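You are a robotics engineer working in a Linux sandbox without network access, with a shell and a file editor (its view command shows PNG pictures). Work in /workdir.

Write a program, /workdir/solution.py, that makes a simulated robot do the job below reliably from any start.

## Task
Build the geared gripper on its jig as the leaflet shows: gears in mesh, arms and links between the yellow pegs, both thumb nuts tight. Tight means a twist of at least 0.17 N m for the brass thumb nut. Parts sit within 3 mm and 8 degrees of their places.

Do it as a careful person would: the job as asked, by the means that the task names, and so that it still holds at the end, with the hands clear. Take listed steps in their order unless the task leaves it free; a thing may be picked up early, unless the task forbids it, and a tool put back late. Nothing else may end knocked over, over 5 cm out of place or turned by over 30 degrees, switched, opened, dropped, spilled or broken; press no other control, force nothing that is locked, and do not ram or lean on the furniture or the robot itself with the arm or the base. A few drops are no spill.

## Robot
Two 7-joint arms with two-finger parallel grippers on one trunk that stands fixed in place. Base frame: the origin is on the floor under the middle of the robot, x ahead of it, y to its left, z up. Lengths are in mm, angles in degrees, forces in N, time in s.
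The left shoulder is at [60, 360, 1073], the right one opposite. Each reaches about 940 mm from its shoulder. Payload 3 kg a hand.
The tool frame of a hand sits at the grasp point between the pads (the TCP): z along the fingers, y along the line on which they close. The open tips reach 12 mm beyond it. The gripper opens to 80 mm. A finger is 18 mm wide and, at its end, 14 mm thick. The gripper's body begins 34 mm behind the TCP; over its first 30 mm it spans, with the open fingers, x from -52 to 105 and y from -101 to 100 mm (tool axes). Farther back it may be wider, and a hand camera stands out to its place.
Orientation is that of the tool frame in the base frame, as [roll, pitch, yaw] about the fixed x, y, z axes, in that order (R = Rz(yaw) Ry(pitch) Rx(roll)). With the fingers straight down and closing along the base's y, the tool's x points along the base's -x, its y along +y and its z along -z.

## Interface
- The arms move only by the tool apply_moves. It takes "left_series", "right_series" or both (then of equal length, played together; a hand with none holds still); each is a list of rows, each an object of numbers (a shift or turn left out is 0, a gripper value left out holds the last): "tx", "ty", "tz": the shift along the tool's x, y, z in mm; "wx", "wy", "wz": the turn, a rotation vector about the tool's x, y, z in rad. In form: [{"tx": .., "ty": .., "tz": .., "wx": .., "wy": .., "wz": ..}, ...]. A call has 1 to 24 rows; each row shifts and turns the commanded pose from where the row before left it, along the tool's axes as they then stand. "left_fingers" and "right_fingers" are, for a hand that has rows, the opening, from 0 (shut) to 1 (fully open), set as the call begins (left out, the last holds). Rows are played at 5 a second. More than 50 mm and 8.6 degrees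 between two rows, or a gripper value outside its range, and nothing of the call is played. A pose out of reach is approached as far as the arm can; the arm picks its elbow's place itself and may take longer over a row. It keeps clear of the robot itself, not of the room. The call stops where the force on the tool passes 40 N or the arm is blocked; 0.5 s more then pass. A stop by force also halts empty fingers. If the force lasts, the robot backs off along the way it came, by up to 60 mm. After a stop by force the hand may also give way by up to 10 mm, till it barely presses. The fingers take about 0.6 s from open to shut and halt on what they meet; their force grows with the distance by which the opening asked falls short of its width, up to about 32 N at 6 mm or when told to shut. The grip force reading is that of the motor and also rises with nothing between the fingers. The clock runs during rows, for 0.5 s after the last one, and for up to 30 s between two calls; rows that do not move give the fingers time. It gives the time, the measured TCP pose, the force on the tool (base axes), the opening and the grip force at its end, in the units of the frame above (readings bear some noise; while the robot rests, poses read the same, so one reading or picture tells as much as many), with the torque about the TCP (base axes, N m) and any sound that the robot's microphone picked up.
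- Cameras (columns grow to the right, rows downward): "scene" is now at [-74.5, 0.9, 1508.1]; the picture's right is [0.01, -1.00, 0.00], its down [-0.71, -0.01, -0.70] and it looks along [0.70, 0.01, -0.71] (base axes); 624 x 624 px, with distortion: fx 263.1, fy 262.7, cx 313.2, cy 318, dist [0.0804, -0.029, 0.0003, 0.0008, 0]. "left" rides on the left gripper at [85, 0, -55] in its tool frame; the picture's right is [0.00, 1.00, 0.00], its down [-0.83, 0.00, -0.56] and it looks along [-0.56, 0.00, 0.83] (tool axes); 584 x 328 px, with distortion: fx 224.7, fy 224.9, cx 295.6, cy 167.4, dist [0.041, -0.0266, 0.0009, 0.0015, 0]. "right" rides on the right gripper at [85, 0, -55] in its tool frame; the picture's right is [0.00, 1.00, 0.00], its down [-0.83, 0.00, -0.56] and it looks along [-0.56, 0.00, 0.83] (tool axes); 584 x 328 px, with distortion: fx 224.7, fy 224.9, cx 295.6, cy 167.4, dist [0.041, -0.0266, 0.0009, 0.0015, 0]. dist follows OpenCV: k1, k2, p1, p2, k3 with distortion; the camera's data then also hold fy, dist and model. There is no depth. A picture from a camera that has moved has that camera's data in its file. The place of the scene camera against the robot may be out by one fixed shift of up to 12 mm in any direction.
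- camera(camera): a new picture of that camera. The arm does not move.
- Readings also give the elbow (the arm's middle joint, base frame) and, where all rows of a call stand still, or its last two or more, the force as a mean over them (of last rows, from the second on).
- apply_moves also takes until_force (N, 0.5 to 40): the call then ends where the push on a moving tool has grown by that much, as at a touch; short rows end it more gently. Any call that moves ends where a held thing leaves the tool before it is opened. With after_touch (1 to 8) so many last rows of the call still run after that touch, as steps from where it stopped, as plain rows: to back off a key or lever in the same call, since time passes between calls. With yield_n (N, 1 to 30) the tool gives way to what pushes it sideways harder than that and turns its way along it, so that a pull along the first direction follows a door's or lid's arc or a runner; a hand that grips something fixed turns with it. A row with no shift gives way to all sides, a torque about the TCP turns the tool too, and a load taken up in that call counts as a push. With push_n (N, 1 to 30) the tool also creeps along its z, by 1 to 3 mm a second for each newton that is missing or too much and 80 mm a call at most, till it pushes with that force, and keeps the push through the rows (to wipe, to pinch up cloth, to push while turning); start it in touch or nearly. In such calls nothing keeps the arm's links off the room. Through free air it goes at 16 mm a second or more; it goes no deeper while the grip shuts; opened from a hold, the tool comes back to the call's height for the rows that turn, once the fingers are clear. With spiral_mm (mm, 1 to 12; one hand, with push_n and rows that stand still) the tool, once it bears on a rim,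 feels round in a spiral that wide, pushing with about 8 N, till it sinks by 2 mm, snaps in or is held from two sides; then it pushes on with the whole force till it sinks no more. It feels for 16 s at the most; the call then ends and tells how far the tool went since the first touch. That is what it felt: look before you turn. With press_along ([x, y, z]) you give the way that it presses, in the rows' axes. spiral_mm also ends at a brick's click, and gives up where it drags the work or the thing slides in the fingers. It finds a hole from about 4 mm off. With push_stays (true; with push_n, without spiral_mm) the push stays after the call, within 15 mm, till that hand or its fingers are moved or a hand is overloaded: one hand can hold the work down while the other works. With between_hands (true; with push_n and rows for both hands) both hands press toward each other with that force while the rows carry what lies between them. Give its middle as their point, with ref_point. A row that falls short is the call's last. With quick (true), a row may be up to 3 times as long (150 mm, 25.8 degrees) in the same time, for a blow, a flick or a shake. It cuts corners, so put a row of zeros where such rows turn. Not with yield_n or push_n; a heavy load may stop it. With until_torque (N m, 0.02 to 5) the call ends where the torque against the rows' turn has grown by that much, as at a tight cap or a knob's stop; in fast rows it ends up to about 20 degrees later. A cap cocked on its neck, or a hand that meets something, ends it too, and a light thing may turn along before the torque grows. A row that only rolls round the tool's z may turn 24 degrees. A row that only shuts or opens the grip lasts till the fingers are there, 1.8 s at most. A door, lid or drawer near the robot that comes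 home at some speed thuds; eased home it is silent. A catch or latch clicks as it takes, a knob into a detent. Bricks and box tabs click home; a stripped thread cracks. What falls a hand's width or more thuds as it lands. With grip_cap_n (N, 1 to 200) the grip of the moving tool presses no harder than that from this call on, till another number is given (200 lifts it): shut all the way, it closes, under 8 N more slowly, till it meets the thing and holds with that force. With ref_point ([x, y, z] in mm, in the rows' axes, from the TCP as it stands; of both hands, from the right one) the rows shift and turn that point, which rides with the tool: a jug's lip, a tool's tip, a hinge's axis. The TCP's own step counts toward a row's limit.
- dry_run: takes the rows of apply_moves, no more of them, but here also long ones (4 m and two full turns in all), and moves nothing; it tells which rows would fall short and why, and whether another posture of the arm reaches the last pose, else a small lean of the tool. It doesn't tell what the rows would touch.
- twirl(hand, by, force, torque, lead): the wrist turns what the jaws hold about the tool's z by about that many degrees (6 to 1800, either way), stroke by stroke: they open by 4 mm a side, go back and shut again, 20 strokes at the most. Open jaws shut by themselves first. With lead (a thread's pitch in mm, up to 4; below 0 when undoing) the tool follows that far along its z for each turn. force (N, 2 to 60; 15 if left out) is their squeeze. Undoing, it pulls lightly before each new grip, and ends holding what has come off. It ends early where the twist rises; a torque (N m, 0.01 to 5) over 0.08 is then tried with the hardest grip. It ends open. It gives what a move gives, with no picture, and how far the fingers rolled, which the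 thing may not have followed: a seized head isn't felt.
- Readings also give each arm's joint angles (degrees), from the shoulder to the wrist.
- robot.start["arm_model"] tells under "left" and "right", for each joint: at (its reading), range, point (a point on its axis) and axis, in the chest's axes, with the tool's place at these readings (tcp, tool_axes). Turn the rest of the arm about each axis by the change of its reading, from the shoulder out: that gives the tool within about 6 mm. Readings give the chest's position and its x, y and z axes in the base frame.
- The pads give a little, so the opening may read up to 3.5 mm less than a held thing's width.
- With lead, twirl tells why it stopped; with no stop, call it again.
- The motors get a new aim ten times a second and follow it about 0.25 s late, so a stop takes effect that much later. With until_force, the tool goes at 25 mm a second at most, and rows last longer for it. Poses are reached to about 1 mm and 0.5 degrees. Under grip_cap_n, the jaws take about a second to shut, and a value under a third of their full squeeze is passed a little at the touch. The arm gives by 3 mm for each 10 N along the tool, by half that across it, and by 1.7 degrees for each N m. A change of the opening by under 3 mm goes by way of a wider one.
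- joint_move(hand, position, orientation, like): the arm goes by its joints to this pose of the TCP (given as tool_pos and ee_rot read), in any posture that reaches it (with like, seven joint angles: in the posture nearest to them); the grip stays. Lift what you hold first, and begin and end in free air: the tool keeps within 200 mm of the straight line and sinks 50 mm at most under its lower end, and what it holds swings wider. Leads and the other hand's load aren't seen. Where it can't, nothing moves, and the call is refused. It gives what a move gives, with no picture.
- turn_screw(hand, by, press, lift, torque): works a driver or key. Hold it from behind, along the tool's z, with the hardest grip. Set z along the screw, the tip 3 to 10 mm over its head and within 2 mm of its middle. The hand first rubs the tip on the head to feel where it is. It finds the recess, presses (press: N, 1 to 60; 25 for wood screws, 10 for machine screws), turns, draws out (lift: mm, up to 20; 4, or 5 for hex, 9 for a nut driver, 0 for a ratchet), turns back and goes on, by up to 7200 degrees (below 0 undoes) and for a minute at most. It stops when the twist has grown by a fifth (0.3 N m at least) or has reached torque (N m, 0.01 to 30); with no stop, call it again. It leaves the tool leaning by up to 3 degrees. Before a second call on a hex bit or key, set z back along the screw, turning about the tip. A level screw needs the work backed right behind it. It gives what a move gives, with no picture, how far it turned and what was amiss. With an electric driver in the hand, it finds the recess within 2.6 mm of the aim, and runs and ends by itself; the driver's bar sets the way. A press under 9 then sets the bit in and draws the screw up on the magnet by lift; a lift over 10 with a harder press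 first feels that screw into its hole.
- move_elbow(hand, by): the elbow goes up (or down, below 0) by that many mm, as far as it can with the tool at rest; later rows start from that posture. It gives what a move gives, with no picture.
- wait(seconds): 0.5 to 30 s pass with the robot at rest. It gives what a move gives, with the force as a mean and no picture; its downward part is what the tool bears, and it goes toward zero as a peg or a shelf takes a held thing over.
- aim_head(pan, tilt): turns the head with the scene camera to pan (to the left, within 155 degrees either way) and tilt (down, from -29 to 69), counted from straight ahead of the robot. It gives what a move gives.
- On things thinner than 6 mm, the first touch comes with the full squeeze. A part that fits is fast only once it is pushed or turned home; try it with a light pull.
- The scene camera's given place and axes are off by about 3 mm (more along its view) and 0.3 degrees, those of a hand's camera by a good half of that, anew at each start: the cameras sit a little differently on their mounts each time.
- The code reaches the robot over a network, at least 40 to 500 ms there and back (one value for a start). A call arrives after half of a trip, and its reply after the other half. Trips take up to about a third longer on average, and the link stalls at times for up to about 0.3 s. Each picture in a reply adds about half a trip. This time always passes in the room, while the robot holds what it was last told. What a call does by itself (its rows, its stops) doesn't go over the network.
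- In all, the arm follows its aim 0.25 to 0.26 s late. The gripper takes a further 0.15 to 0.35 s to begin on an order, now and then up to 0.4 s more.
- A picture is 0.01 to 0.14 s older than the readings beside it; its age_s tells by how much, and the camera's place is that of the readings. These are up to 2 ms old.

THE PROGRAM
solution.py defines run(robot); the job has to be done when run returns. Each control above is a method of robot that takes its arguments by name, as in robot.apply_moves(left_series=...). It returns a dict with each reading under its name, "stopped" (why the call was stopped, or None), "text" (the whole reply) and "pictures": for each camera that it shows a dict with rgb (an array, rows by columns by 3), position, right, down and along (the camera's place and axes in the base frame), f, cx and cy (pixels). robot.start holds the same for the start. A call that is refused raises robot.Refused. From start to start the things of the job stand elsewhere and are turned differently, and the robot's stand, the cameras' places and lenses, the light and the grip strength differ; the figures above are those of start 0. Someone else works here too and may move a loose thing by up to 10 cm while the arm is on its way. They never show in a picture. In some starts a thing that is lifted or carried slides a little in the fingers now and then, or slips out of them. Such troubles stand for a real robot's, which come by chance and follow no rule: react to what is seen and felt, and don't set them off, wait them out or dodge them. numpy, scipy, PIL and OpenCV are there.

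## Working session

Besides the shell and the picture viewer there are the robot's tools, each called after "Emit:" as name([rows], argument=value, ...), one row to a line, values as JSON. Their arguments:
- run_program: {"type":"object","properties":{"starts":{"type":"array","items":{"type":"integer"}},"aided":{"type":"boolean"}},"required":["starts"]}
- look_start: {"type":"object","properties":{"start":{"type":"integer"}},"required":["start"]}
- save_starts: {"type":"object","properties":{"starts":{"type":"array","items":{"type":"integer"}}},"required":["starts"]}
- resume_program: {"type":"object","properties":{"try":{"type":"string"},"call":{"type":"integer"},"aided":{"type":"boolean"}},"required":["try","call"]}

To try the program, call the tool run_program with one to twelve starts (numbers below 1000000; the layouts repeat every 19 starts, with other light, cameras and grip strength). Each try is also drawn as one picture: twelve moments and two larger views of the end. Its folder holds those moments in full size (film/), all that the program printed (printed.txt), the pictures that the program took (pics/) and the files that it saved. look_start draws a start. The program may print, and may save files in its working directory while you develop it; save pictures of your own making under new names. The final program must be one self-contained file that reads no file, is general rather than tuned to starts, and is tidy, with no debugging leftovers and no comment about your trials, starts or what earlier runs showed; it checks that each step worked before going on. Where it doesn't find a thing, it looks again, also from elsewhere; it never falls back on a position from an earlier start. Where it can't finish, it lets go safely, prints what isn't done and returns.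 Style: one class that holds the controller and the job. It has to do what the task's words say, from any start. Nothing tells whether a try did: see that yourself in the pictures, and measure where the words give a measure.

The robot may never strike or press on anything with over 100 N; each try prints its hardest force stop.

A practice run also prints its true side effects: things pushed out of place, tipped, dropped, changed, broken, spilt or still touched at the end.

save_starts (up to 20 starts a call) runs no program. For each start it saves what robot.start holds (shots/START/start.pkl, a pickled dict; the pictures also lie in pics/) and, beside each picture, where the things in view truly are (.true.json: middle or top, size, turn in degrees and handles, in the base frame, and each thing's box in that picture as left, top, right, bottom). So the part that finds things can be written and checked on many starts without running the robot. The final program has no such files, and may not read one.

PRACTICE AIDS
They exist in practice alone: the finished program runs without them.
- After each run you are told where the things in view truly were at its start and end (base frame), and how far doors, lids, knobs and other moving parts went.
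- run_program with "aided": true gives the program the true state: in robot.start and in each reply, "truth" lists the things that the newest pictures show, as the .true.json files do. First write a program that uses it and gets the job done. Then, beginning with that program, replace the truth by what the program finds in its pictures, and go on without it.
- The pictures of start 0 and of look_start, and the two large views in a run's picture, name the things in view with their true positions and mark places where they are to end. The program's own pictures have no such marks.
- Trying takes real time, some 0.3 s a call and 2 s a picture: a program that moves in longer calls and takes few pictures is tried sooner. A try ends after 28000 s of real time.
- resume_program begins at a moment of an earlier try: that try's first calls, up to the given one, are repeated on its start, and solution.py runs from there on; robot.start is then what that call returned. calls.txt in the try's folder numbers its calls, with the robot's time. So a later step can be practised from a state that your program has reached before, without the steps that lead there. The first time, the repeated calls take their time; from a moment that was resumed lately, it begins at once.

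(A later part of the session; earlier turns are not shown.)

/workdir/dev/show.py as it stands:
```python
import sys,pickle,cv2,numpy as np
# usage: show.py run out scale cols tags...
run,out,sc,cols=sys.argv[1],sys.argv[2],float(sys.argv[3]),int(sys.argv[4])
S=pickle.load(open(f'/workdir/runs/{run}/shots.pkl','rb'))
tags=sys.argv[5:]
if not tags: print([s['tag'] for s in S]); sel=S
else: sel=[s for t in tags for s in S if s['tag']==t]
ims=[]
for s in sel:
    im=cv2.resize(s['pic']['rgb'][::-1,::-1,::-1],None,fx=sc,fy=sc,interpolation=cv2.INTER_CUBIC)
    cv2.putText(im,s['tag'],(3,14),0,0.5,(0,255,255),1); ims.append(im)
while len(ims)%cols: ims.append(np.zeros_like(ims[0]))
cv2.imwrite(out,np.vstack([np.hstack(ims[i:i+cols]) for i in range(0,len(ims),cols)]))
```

Emit:
run_program(starts=[0], aided=true)

```text
start 0: the program ran to its end; ended at 175 s after 128 calls; force stops 0; side effects: none; picture: runs/004_start0/film.png
truly, at the start (base frame, mm): gear arm middle [641.0, 86.0, 750.0], turned 166.0 degrees; straight link middle [609.0, -183.0, 750.0], turned -20.0 degrees; left jaw middle [750.0, -207.0, 751.0], turned -81.0 degrees; gear arm middle [631.0, 201.0, 750.0], turned -16.0 degrees; straight link middle [609.0, -244.0, 750.0], turned -12.0 degrees; right jaw middle [712.0, -296.0, 751.0], turned 105.0 degrees; drive pinion middle [617.0, -294.0, 753.0], turned 19.0 degrees; cover plate middle [771.0, 66.0, 744.0], turned -88.0 degrees; brass thumb nut middle [752.0, 198.0, 747.0], turned -175.0 degrees; brass thumb nut middle [789.0, 147.0, 747.0], turned 169.0 degrees; gripper jig middle [717.0, -60.0, 762.0], turned -90.0 degrees; ink pad middle [650.0, -500.0, 808.0], turned -90.0 degrees; blue lead middle [653.0, 345.0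, 743.0]; gripper leaflet middle [888.0, -60.0, 889.0], turned -90.0 degrees; blue plug middle [742.0, 319.0, 746.0], turned -90.0 degrees; blue plug middle [742.0, 371.0, 746.0], turned -90.0 degrees
truly, at the end (base frame, mm): gear arm middle [641.0, 86.0, 750.0], turned 166.0 degrees; straight link middle [609.0, -183.0, 750.0], turned -20.0 degrees; left jaw middle [750.0, -207.0, 751.0], turned -81.0 degrees; gear arm middle [631.0, 201.0, 750.0], turned -16.0 degrees; straight link middle [609.0, -244.0, 750.0], turned -12.0 degrees; right jaw middle [712.0, -296.0, 751.0], turned 105.0 degrees; drive pinion middle [617.0, -294.0, 753.0], turned 19.0 degrees; cover plate middle [771.0, 66.0, 744.0], turned -88.0 degrees; brass thumb nut middle [752.0, 198.0, 747.0], turned -175.0 degrees; brass thumb nut middle [789.0, 147.0, 747.0], turned 169.0 degrees; blue lead middle [653.0, 345.0, 743.0]; red lead middle [654.0, 475.0, 743.0]; blue plug middle [742.0, 371.0, 746.0], turned -90.0 degrees; blue plug middle [742.0, 319.0, 746.0], turned -90.0 degrees; red plug middle [740.0, 449.0, 746.0], turned -90.0 degrees; red plug middle [740.0, 501.0, 746.0], turned -90.0 degrees
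rr [ 1.   0.1 -0.3] [-0.16  0.16  0.03] None F [-0.2, -0.4, -0.2] w 80.1 t 122.1
right go [ 754.7 -207.   798.4] -> [ 755.7 -207.6  798.3] err [ 1.  -0.6 -0.1] [-0.  -0.1 -0.1] None F [-0.4, 0.5, 0.2] w 80.1 t 126.4
right go [ 762.9 -207.   795.1] -> [ 763.7 -207.2  795.3] err [ 0.8 -0.2  0.2] [ 0.1  -0.2  -0.02] None F [-0.1, -0.5, -0.7] w 80.1 t 128.1
right go [ 720.8 -214.   803.6] -> [ 721.1 -214.6  803.6] err [ 0.3 -0.6 -0. ] [ 0.03 -0.09 -0.2 ] None F [0.1, -0.5, -0.7] w 80.1 t 130.7
right go [ 716.7 -296.   798.4] -> [ 716.6 -296.7  797.4] err [-0.1 -0.7 -1. ] [-0.   0.1  0.2] None F [-1.2, 0.2, -1.1] w 80.1 t 133.1
right go [ 735.8 -296.   787.6] -> [ 735.6 -296.1  787.4] err [-0.2 -0.1 -0.2] [ 0.18 -0.2  -0.28] None F [0.1, -0.2, -0.2] w 80.1 t 135.3
right go [ 682.8 -303.   803.6] -> [ 682.8 -302.1  802.5] err [ 0.   0.9 -1.1] [ 0.03 -0.09 -0.1 ] None F [0.6, -0.3, -0.8] w 80.1 t 139.1
right go [ 631.7 -294.   798.4] -> [ 632.3 -293.1  797.9] err [ 0.6  0.9 -0.5] [-0.1  0.2 -0.1] None F [0.5, 0.3, -0.5] w 80.1 t 141.4
right go [ 650.8 -294.   787.6] -> [ 650.8 -293.5  786.8] err [ 0.   0.5 -0.8] [0.09 0.   0.16] None F [-0.2, 0.2, -0.1] w 80.1 t 143.7
right go [ 597.8 -301.   803.6] -> [ 598.1 -299.7  803.9] err [0.3 1.3 0.3] [-0.12  0.06  0.05] None F [-0.4, -0.2, 0.1] w 80.1 t 147.8
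right go [ 613.3 -304.2  806.3] -> [ 613.4 -303.1  806.2] err [ 0.1  1.1 -0.1] [-0.16  0.16  0.13] None F [0.8, 1.1, 0.1] w 80.1 t 150.7
right go [ 657. -240.  920.] -> [ 658.  -238.4  918.9] err [ 1.   1.6 -1.1] [-0.2  0.3 -0.1] None F [-0.5, -0.1, -0.8] w 80.1 t 154.2
right go [ 834.4 -195.   872.9] -> [ 834.5 -194.6  872.6] err [ 0.1  0.4 -0.3] [-0.27  0.4  -0.13] None F [-0.3, 0.1, -0.5] w 80.1 t 156.1
right go [ 866.  -195.  1014.8] -> [ 866.1 -194.1 1013.7] err [ 0.1  0.9 -1.1] [-0.16  0.3  -0.12] None F [0.6, -0.9, 0.9] w 80.1 t 158.3
right go [ 846.  -195.   934.8] -> [ 847.1 -192.8  935.3] err [1.1 2.2 0.5] [-0.16 -0.1  -0.12] None F [0.3, 1.0, 0.9] w 80.1 t 160.0
right go [ 600 -200 1000] -> [ 602.4 -199.2  999.9] err [ 2.4  0.8 -0.1] [ 0.1 -0.  -0.1] None F [-0.5, 0.1, -0.2] w 80.1 t 163.4
right go [ 550.   118.5 1073.1] -> [ 552.   119.9 1072.4] err [ 2.   1.4 -0.7] [-0.3   0.13 -0.15] None F [0.2, -0.2, 0.4] w 80.1 t 166.8
left go [550 350 950] -> [550.2 350.3 950.3] err [0.2 0.3 0.3] [ 0.2  0.3 -0.1] None F [-1.9, 1.0, 0.5] w 80.2 t 170.6
left go [550 350 950] -> [550.2 350.3 950.3] err [0.2 0.3 0.3] [0.2 0.3 0.2] None F [0.5, 1.1, -0.1] w 0.3 t 173.9
```

```bash
cd /workdir; cut -c1-260 runs/004_start0/printed.txt | head -70; python3 dev/show.py 004_start0 pics/a.png 2.5 1 jig1 jig3; python3 dev/show.py 004_start0 pics/b.png 2.5 1 jig9 jig4
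```

```text
right go [ 500 -450 1050] -> [ 499.9 -450.2 1049.2] err [-0.1 -0.2 -0.8] [ 0.1 -0.1  0. ] None F [0.1, -0.6, 1.2] w 80.1 t 1.7
left go [687. -60. 880.] -> [686.7 -60.8 879.9] err [-0.3 -0.8 -0.1] [ 0.1  0.2 -0. ] None F [0.5, -0.6, 0.2] w 80.2 t 3.6
left go [706.4 -60.  850.6] -> [706.2 -59.6 850.3] err [-0.2  0.4 -0.3] [-0.   0.1 -0. ] None F [-0.1, -0.4, -0.6] w 80.2 t 4.8
left go [696.1 -60.  821.6] -> [695.6 -60.3 822.1] err [-0.5 -0.3  0.5] [-0.  0. -0.] None F [-0.5, -0.4, 0.1] w 80.2 t 6.5
left go [746.1 -60.  821.6] -> [745.2 -61.  820.9] err [-0.9 -1.  -0.7] [-0.   0.1 -0. ] None F [0.0, 0.5, -0.3] w 80.2 t 8.5
left go [721.2 -60.  829.7] -> [743.2 -60.4 821.5] err [22.  -0.4 -8.2] [ -0.  -18.8  -0. ] None F [0.1, 1.0, -0.2] w 80.2 t 10.2
   TEXT ['left hand out of reach, approached as far as the arm can: row 1 (row 1: the arm is stretched; short by 6.0 mm and 5.0 degrees)', "left joints allow a turn about the tool's z of: [240.0, -90.0]"]
left go [668.4 -60.  827.9] -> [668.2 -59.9 829.3] err [-0.2  0.1  1.4] [0.18 0.1  0.28] None F [0.1, -0.1, 0.5] w 80.2 t 12.8
left go [705.9 -51.1 832.9] -> [706.1 -50.9 833.2] err [0.2 0.2 0.3] [0.  0.  0.2] None F [-0.3, -0.2, -0.9] w 80.2 t 15.9
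left go [705.9 -68.9 832.9] -> [705.  -61.9 832.9] err [-0.9  7.   0. ] [-0.08  0.05 25.92] None F [0.3, -0.4, -0.2] w 80.2 t 19.1
   TEXT ['left hand out of reach, approached as far as the arm can: row 9 (row 9: the arm is stretched; short by 2.0 mm and 4.0 degrees)', "left joints allow a turn about the tool's z of: [220.0, -110.0]"]
left go [687.  -60.7 834. ] -> [686.  -61.5 835.1] err [-1.  -0.8  1.1] [0.1 0.  0.1] None F [0.2, -0.2, 0.2] w 80.2 t 22.3
left go [687.  -95.8 814.5] -> [685.8 -82.  822.5] err [-1.2 13.8  8. ] [-12.3   -0.05   0.5 ] None F [-0.3, 0.3, -0.3] w 80.2 t 24.5
   TEXT ['left hand out of reach, approached as far as the arm can: row 3 (row 3: the arm is stretched; short by 7.0 mm and 5.0 degrees)', "left joints allow a turn about the tool's z of: [160.0, -170.0]"]
left go [687.   -8.  833.8] -> [687.4  -7.4 834.5] err [0.4 0.6 0.7] [ 0.2   0.17 -0.4 ] None F [-0.4, 0.4, -0.8] w 80.2 t 27.4
left go [657.  40. 880.] -> [657.5  39.6 880.6] err [ 0.5 -0.4  0.6] [ 0.4  0.2 -0.1] None F [0.4, -0.8, -0.4] w 80.2 t 31.3
left go [655.7  86.  796.4] -> [657.5  87.1 797.9] err [1.8 1.1 1.5] [ 0.2 -0.  -0.2] None F [-0.3, 0.5, 0.1] w 80.2 t 32.8
left go [674.8  86.  785.6] -> [675.7  86.6 786.1] err [0.9 0.6 0.5] [ 0.36 -0.2  -0.27] None F [-0.4, 0.2, -1.5] w 80.2 t 35.0
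left go [621.8  93.  801.6] -> [622.7  93.5 802.8] err [0.9 0.5 1.2] [ 0.  -0.  -0.3] None F [0.0, -0.8, 0.1] w 80.2 t 38.0
left go [645.7 201.  796.4] -> [647.8 201.1 797.3] err [2.1 0.1 0.9] [ 0.4  0.1 -0.4] None F [-0.2, -0.7, -0.2] w 80.2 t 40.4
left go [664.8 201.  785.6] -> [666.9 201.4 786.7] err [2.1 0.4 1.1] [ 0.18  0.2  -0.58] None F [-0.6, 0.5, -1.2] w 80.2 t 42.5
left go [611.8 208.  801.6] -> [613.9 208.1 802.5] err [2.1 0.1 0.9] [ 0.23  0.13 -0.1 ] None F [-0.2, 0.1, 0.4] w 80.2 t 46.2
left go [775.7  66.  796.4] -> [776.6  65.6 796.8] err [ 0.9 -0.4  0.4] [ 0.4  0.1 -0.3] None F [-0.4, -0.4, 0.3] w 80.2 t 49.4
left go [783.9  66.  793.1] -> [781.1  66.  794. ] err [-2.8  0.   0.9] [ 0.29 -2.7  -0.25] None F [-0.1, -0.5, 0.1] w 80.2 t 51.6
left go [741.8  73.  801.6] -> [738.7  72.4 801.3] err [-3.1 -0.6 -0.3] [ 0.39 -2.6  -0.32] None F [-0.3, 0.3, -1.1] w 80.2 t 54.5
   TEXT ["left joints allow a turn about the tool's z of: [270.0, -170.0]"]
left go [756.7 198.  796.4] -> [756.  198.3 795.7] err [-0.7  0.3 -0.7] [-0.4  0.1  0. ] None F [0.2, -0.7, 1.0] w 80.2 t 57.0
left go [764.9 198.  793.1] -> [765.5 198.2 793. ] err [ 0.6  0.2 -0.1] [-0.2   0.   -0.07] None F [0.3, -0.3, 1.5] w 80.2 t 58.8
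left go [722.8 205.  801.6] -> [723.5 204.6 800.9] err [ 0.7 -0.4 -0.7] [-0.24  0.09  0.15] None F [0.7, 0.6, -0.7] w 80.2 t 62.2
left go [793.7 147.  796.4] -> [794.3 146.  796. ] err [ 0.6 -1.  -0.4] [-0.2 -0.1 -0.1] None F [-0.8, 0.5, -0.7] w 80.2 t 64.7
left go [801.9 147.  793.1] -> [801.3 146.5 792.7] err [-0.6 -0.5 -0.4] [-0.1  -0.8  -0.18] None F [-0.1, 0.2, -0.2] w 80.2 t 66.8
left go [759.8 154.  801.6] -> [758.7 153.3 801.4] err [-1.1 -0.7 -0.2] [-0.04 -0.62  0.2 ] None F [0.6, 0.1, -1.5] w 80.2 t 69.8
left go [600 250 900] -> [597.7 250.8 896.9] err [-2.3  0.8 -3.1] [-0.2 -0.9 -0.2] None F [0.5, -0.2, 0.4] w 80.2 t 72.2
   TEXT ["left joints allow a turn about the tool's z of: [220.0, -140.0]"]
left go [600. 250. 900.] -> [599.8 249.7 899.8] err [-0.2 -0.3 -0.2] [ 0.   0.2 -0. ] None F [0.2, -0.2, 0.4] w 80.2 t 73.3
left go [600. 250. 900.] -> [599.7 249.7 899.6] err [-0.3 -0.3 -0.4] [ 0.   0.2 -0. ] None F [0.8, 0.2, 0.2] w 80.2 t 74.3
left go [600.3 250.  900. ] -> [600.7 249.6 899.6] err [ 0.4 -0.4 -0.4] [ 0.   0.2 -0. ] None F [0.1, 0.9, 0.6] w 80.2 t 75.3
left go [600.6 250.  900. ] -> [600.6 249.6 899.6] err [ 0.  -0.4 -0.4] [ 0.   0.2 -0. ] None F [0.0, -0.7, -0.2] w 80.2 t 76.4
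left go [600.9 250.  900. ] -> [600.6 249.6 899.6] err [-0.3 -0.4 -0.4] [ 0.   0.2 -0. ] None F [0.6, -0.3, -1.0] w 80.2 t 77.4
left go [600.6 250.  900. ] -> [600.6 249.6 899.6] err [ 0.  -0.4 -0.4] [ 0.   0.2 -0. ] None F [0.6, 0.3, 0.1] w 80.2 t 78.5
left go [600.3 250.  900. ] -> [600.6 249.6 899.6] err [ 0.3 -0.4 -0.4] [ 0.   0.2 -0. ] None F [-0.5, 0.4, 0.4] w 80.2 t 79.5
left go [600. 250. 900.] -> [600.6 249.6 899.6] err [ 0.6 -0.4 -0.4] [ 0.   0.2 -0. ] None F [-0.4, 0.4, 0.9] w 80.2 t 80.6
left go [600. 251. 900.] -> [600.7 250.9 900.9] err [ 0.7 -0.1  0.9] [ 0.   0.2 -0. ] None F [-1.1, 0.2, -0.3] w 80.2 t 81.7
left go [600. 252. 900.] -> [600.7 251.8 900.6] err [ 0.7 -0.2  0.6] [ 0.   0.2 -0. ] None F [0.7, 1.1, -0.2] w 80.2 t 82.7
left go [600. 251. 900.] -> [600.2 251.7 900.1] err [0.2 0.7 0.1] [ 0.   0.2 -0. ] None F [0.8, -0.2, 0.3] w 80.2 t 84.5
left go [600. 250. 900.] -> [600.2 250.1 900.3] err [0.2 0.1 0.3] [ 0.   0.2 -0. ] None F [-0.6, 1.1, -0.4] w 80.2 t 85.5
left go [600. 250. 890.] -> [600.1 249.9 890.5] err [ 0.1 -0.1  0.5] [ 0.   0.2 -0. ] None F [-0.3, 0.6, 0.3] w 80.2 t 86.6
left go [600. 250. 880.] -> [600.5 250.2 880.3] err [0.5 0.2 0.3] [ 0.   0.2 -0. ] None F [0.7, -0.2, 0.3] w 80.2 t 87.7
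left go [600. 250. 890.] -> [600.2 250.1 890.1] err [0.2 0.1 0.1] [ 0.   0.2 -0. ] None F [0.5, 1.6, -0.3] w 80.2 t 88.7
left go [600. 250. 900.] -> [600.1 250.5 899.7] err [ 0.1  0.5 -0.3] [0.1 0.2 0. ] None F [0.3, -0.7, 0.3] w 80.2 t 89.8
left go [620. 250. 900.] -> [620.  249.9 899.8] err [ 0.  -0.1 -0.2] [0.  0.3 0. ] None F [-0.3, 0.8, -0.3] w 80.2 t 90.8
left go [600. 250. 900.] -> [599.3 250.6 899.4] err [-0.7  0.6 -0.6] [0.1 0.1 0. ] None F [0.4, 0.1, -0.4] w 80.2 t 91.9
left go [620. 250. 900.] -> [620.  249.8 900.5] err [ 0.  -0.2  0.5] [ 0.   0.2 -0. ] None F [0.0, -0.3, -0.2] w 80.2 t 92.9
left go [600. 250. 900.] -> [600.4 250.  899.9] err [ 0.4  0.  -0.1] [ 0.   0.1 -0. ] None F [0.6, 0.2, -0.7] w 80.2 t 93.9
left go [600. 250. 900.] -> [600.5 250.  900.3] err [0.5 0.  0.3] [ 0.   0.2 -0. ] None F [-0.2, 0.2, 0.0] w 80.2 t 95.0
left go [550 350 950] -> [550.4 351.  950.7] err [0.4 1.  0.7] [-0.2 -0.   0.1] None F [-0.2, -0.3, -0.3] w 80.2 t 96.4
right go [ 657. -240.  920.] -> [ 656.3 -240.7  921.4] err [-0.7 -0.7  1.4] [ 0. -0. -0.] None F [0.9, 0.1, -0.1] w 80.1 t 99.4
right go [ 623.7 -183.   798.4] -> [ 623.8 -183.5  798.6] err [ 0.1 -0.5  0.2] [ 0. -0. -0.] None F [-0.7, -0.7, -0.2] w 80.1 t 101.8
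right go [ 642.8 -183.   787.6] -> [ 642.6 -184.2  787.8] err [-0.2 -1.2  0.2] [0.09 0.1  0.16] None F [-0.1, 0.4, 0.5] w 80.1 t 103.9
right go [ 589.8 -190.   803.6] -> [ 589.9 -190.8  803.8] err [ 0.1 -0.8  0.2] [ 0.08  0.03 -0.05] None F [-0.8, 0.9, 0.1] w 80.1 t 106.9
right go [ 605.3 -193.2  806.3] -> [ 605.9 -193.6  806.9] err [ 0.6 -0.4  0.6] [-0.19  0.07  0.  ] None F [0.1, 0.4, -0.1] w 80.1 t 109.7
right go [ 623.7 -244.   798.4] -> [ 623.8 -244.1  798. ] err [ 0.1 -0.1 -0.4] [-0.   0.  -0.2] None F [-0.3, 0.5, 0.7] w 80.1 t 113.1
right go [ 642.8 -244.   787.6] -> [ 642.9 -244.1  787.7] err [ 0.1 -0.1  0.1] [-0.09 -0.1   0.04] None F [0.3, 0.6, -0.2] w 80.1 t 115.5
right go [ 589.8 -251.   803.6] -> [ 589.5 -251.5  804. ] err [-0.3 -0.5  0.4] [0.37 0.24 0.05] None F [0.5, -0.9, 0.0] w 80.1 t 118.5
right go [ 605.3 -254.2  806.3] -> [ 606.3 -254.1  806. ] err [ 1.   0.1 -0.3] [-0.16  0.16  0.03] None F [-0.2, -0.4, -0.2] w 80.1 t 122.1
right go [ 754.7 -207.   798.4] -> [ 755.7 -207.6  798.3] err [ 1.  -0.6 -0.1] [-0.  -0.1 -0.1] None F [-0.4, 0.5, 0.2] w 80.1 t 126.4
right go [ 762.9 -207.   795.1] -> [ 763.7 -207.2  795.3] err [ 0.8 -0.2  0.2] [ 0.1  -0.2  -0.02] None F [-0.1, -0.5, -0.7] w 80.1 t 128.1
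right go [ 720.8 -214.   803.6] -> [ 721.1 -214.6  803.6] err [ 0.3 -0.6 -0. ] [ 0.03 -0.09 -0.2 ] None F [0.1, -0.5, -0.7] w 80.1 t 130.7
right go [ 716.7 -296.   798.4] -> [ 716.6 -296.7  797.4] err [-0.1 -0.7 -1. ] [-0.   0.1  0.2] None F [-1.2, 0.2, -1.1] w 80.1 t 133.1
right go [ 735.8 -296.   787.6] -> [ 735.6 -296.1  787.4] err [-0.2 -0.1 -0.2] [ 0.18 -0.2  -0.28] None F [0.1, -0.2, -0.2] w 80.1 t 135.3
```

View /workdir/pics/a.png

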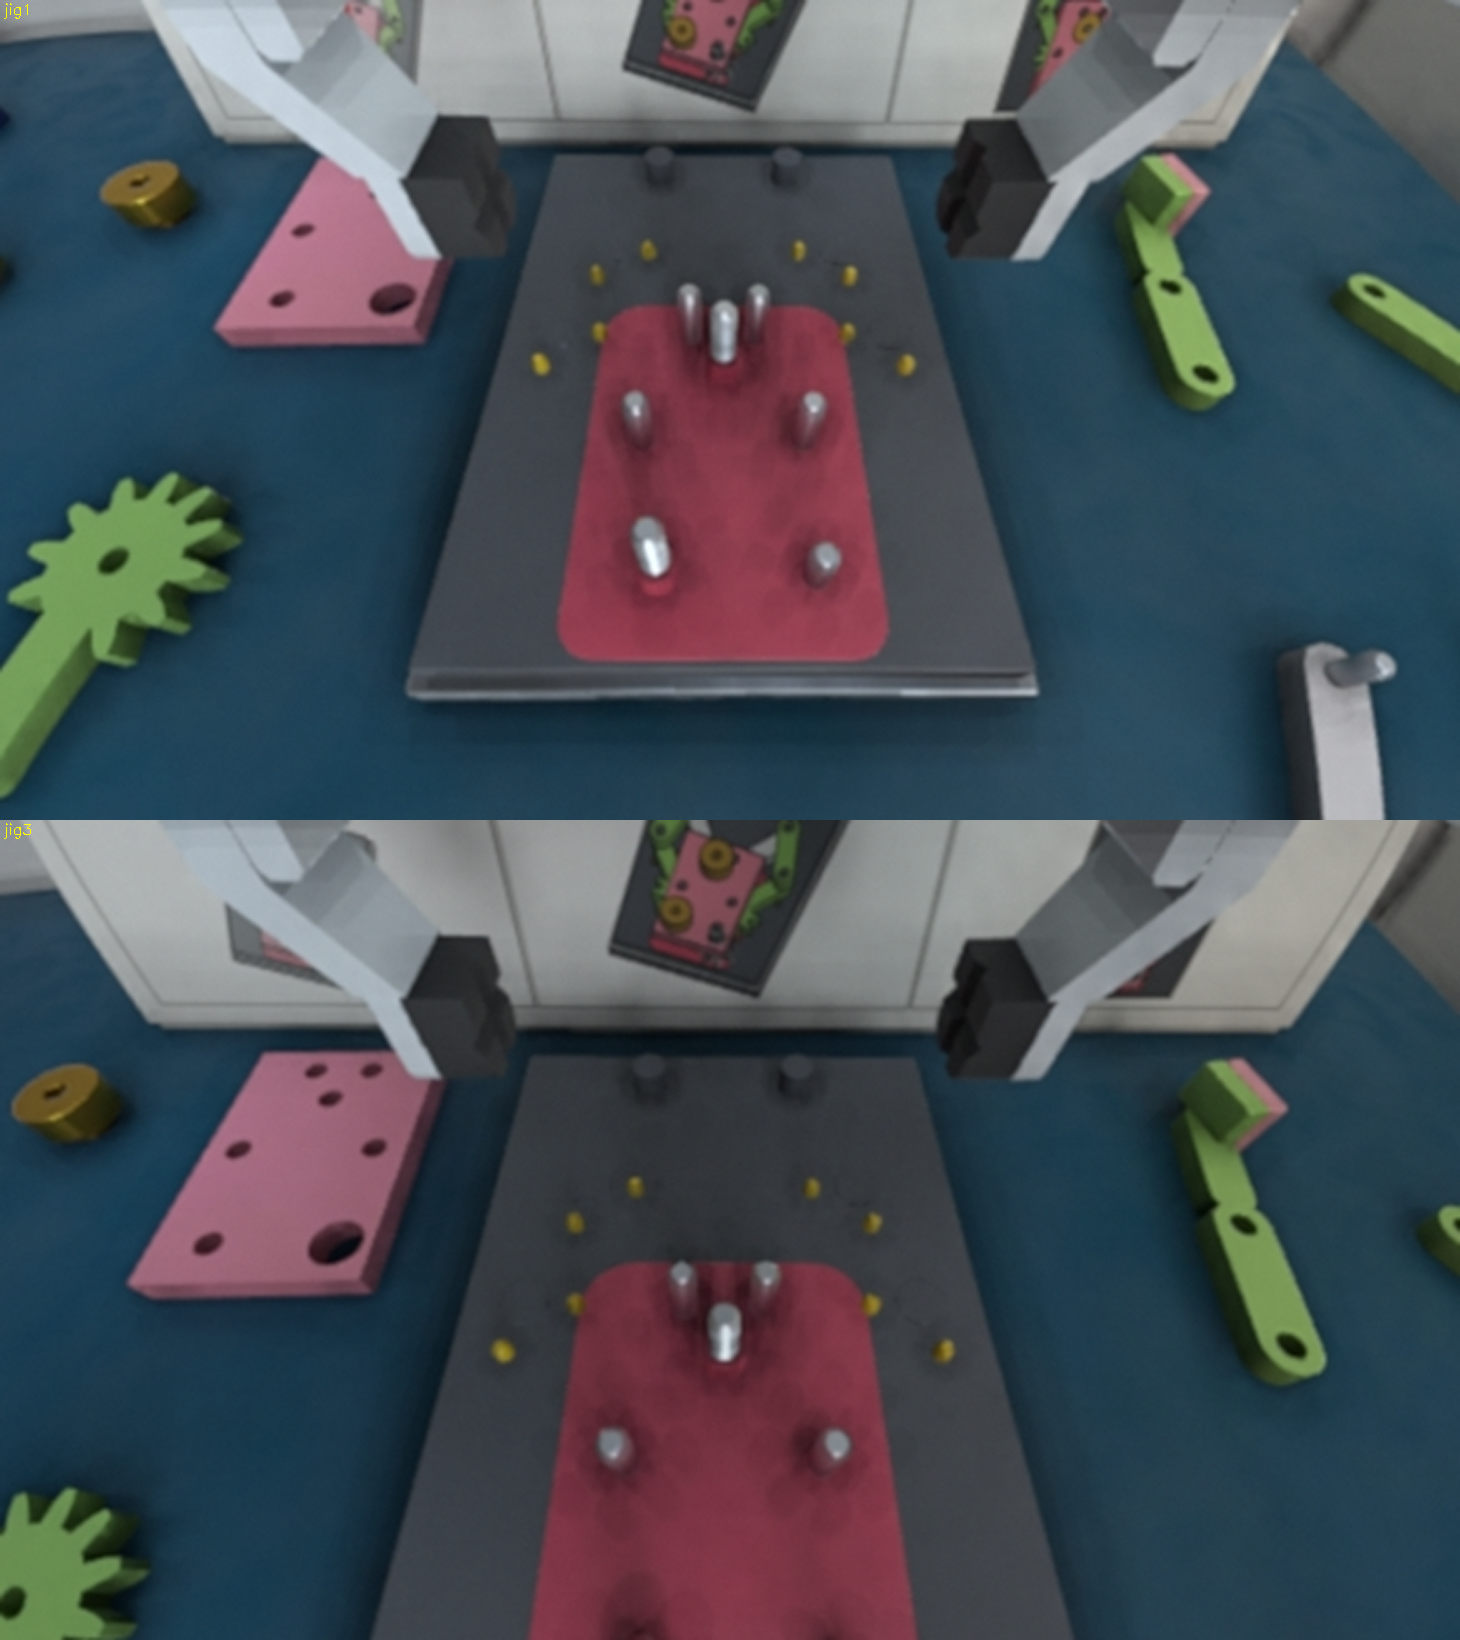

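View /workdir/pics/b.png

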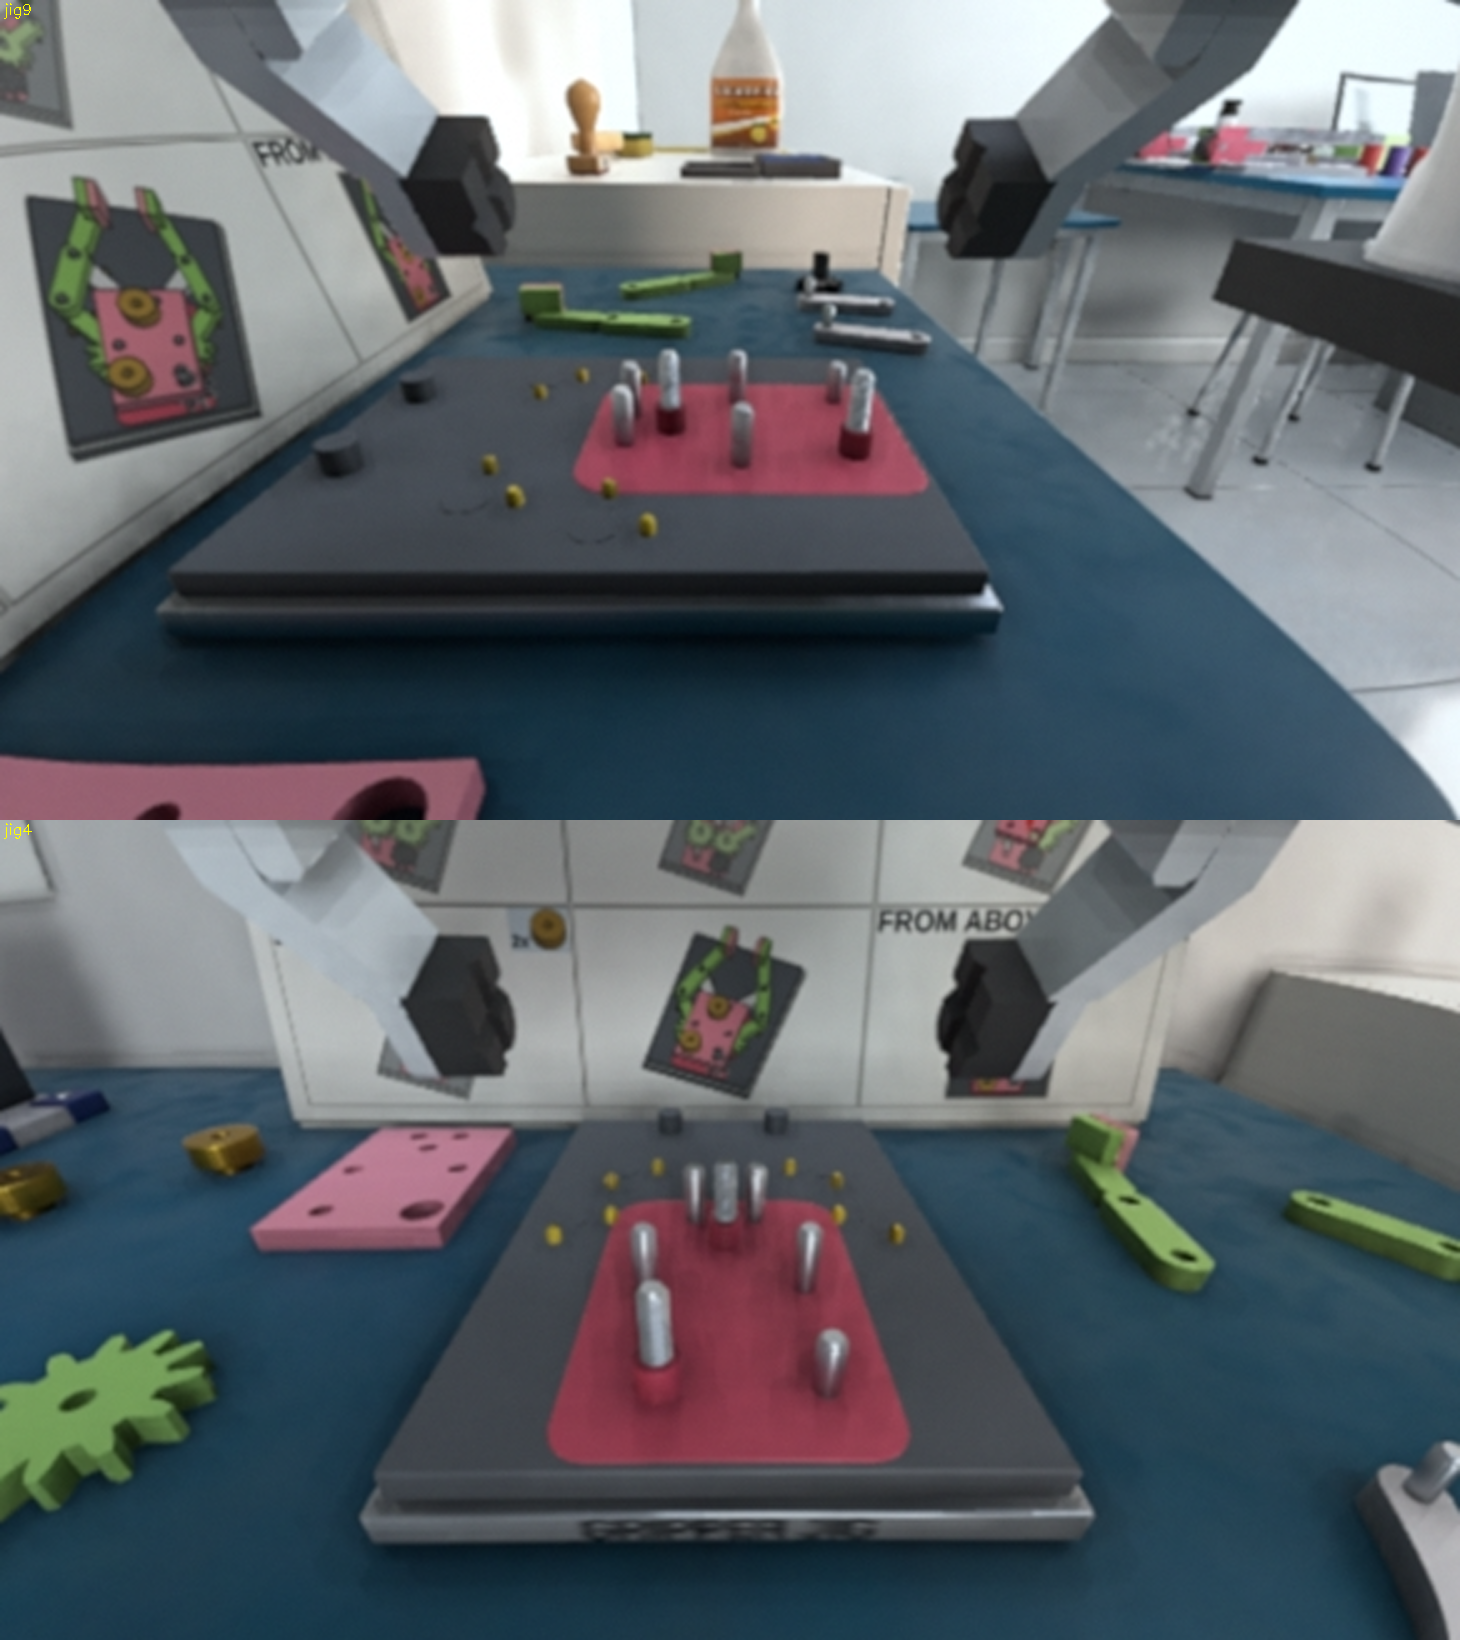

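```bash
cd /workdir; cat > dev/crop.py <<'E'
import sys,pickle,cv2,numpy as np
# usage: crop.py run out scale cols w h tags...
run,out,sc,cols,w,h=sys.argv[1],sys.argv[2],float(sys.argv[3]),int(sys.argv[4]),int(sys.argv[5]),int(sys.argv[6])
S=pickle.load(open(f'/workdir/runs/{run}/shots.pkl','rb'))
sel=[s for t in sys.argv[7:] for s in S if s['tag']==t]
ims=[]
for s in sel:
    a=s['pic']['rgb'][167-h//2:167+h//2,295-w//2:295+w//2]
    im=cv2.resize(a[::-1,::-1,::-1],None,fx=sc,fy=sc,interpolation=cv2.INTER_CUBIC)
    cv2.putText(im,s['tag'],(3,14),0,0.5,(0,255,255),1); ims.append(im)
while len(ims)%cols: ims.append(np.zeros_like(ims[0]))
cv2.imwrite(out,np.vstack([np.hstack(ims[i:i+cols]) for i in range(0,len(ims),cols)]))
E
python3 dev/crop.py 004_start0 pics/a.png 2.5 3 190 170 gea01 gea11 gea12 str01 str02 str03 lef01 rig01 rig02;  python3 dev/crop.py 004_start0 pics/b.png 4 4 90 90 dri00 dri01 dri02 dri03 bra00 bra01 bra02 bra12; python3 dev/show.py 004_start0 pics/c.png 1.3 2 leafabove leaf3 hand0 hand1 hand2 shut
```

```text
(no output)
```

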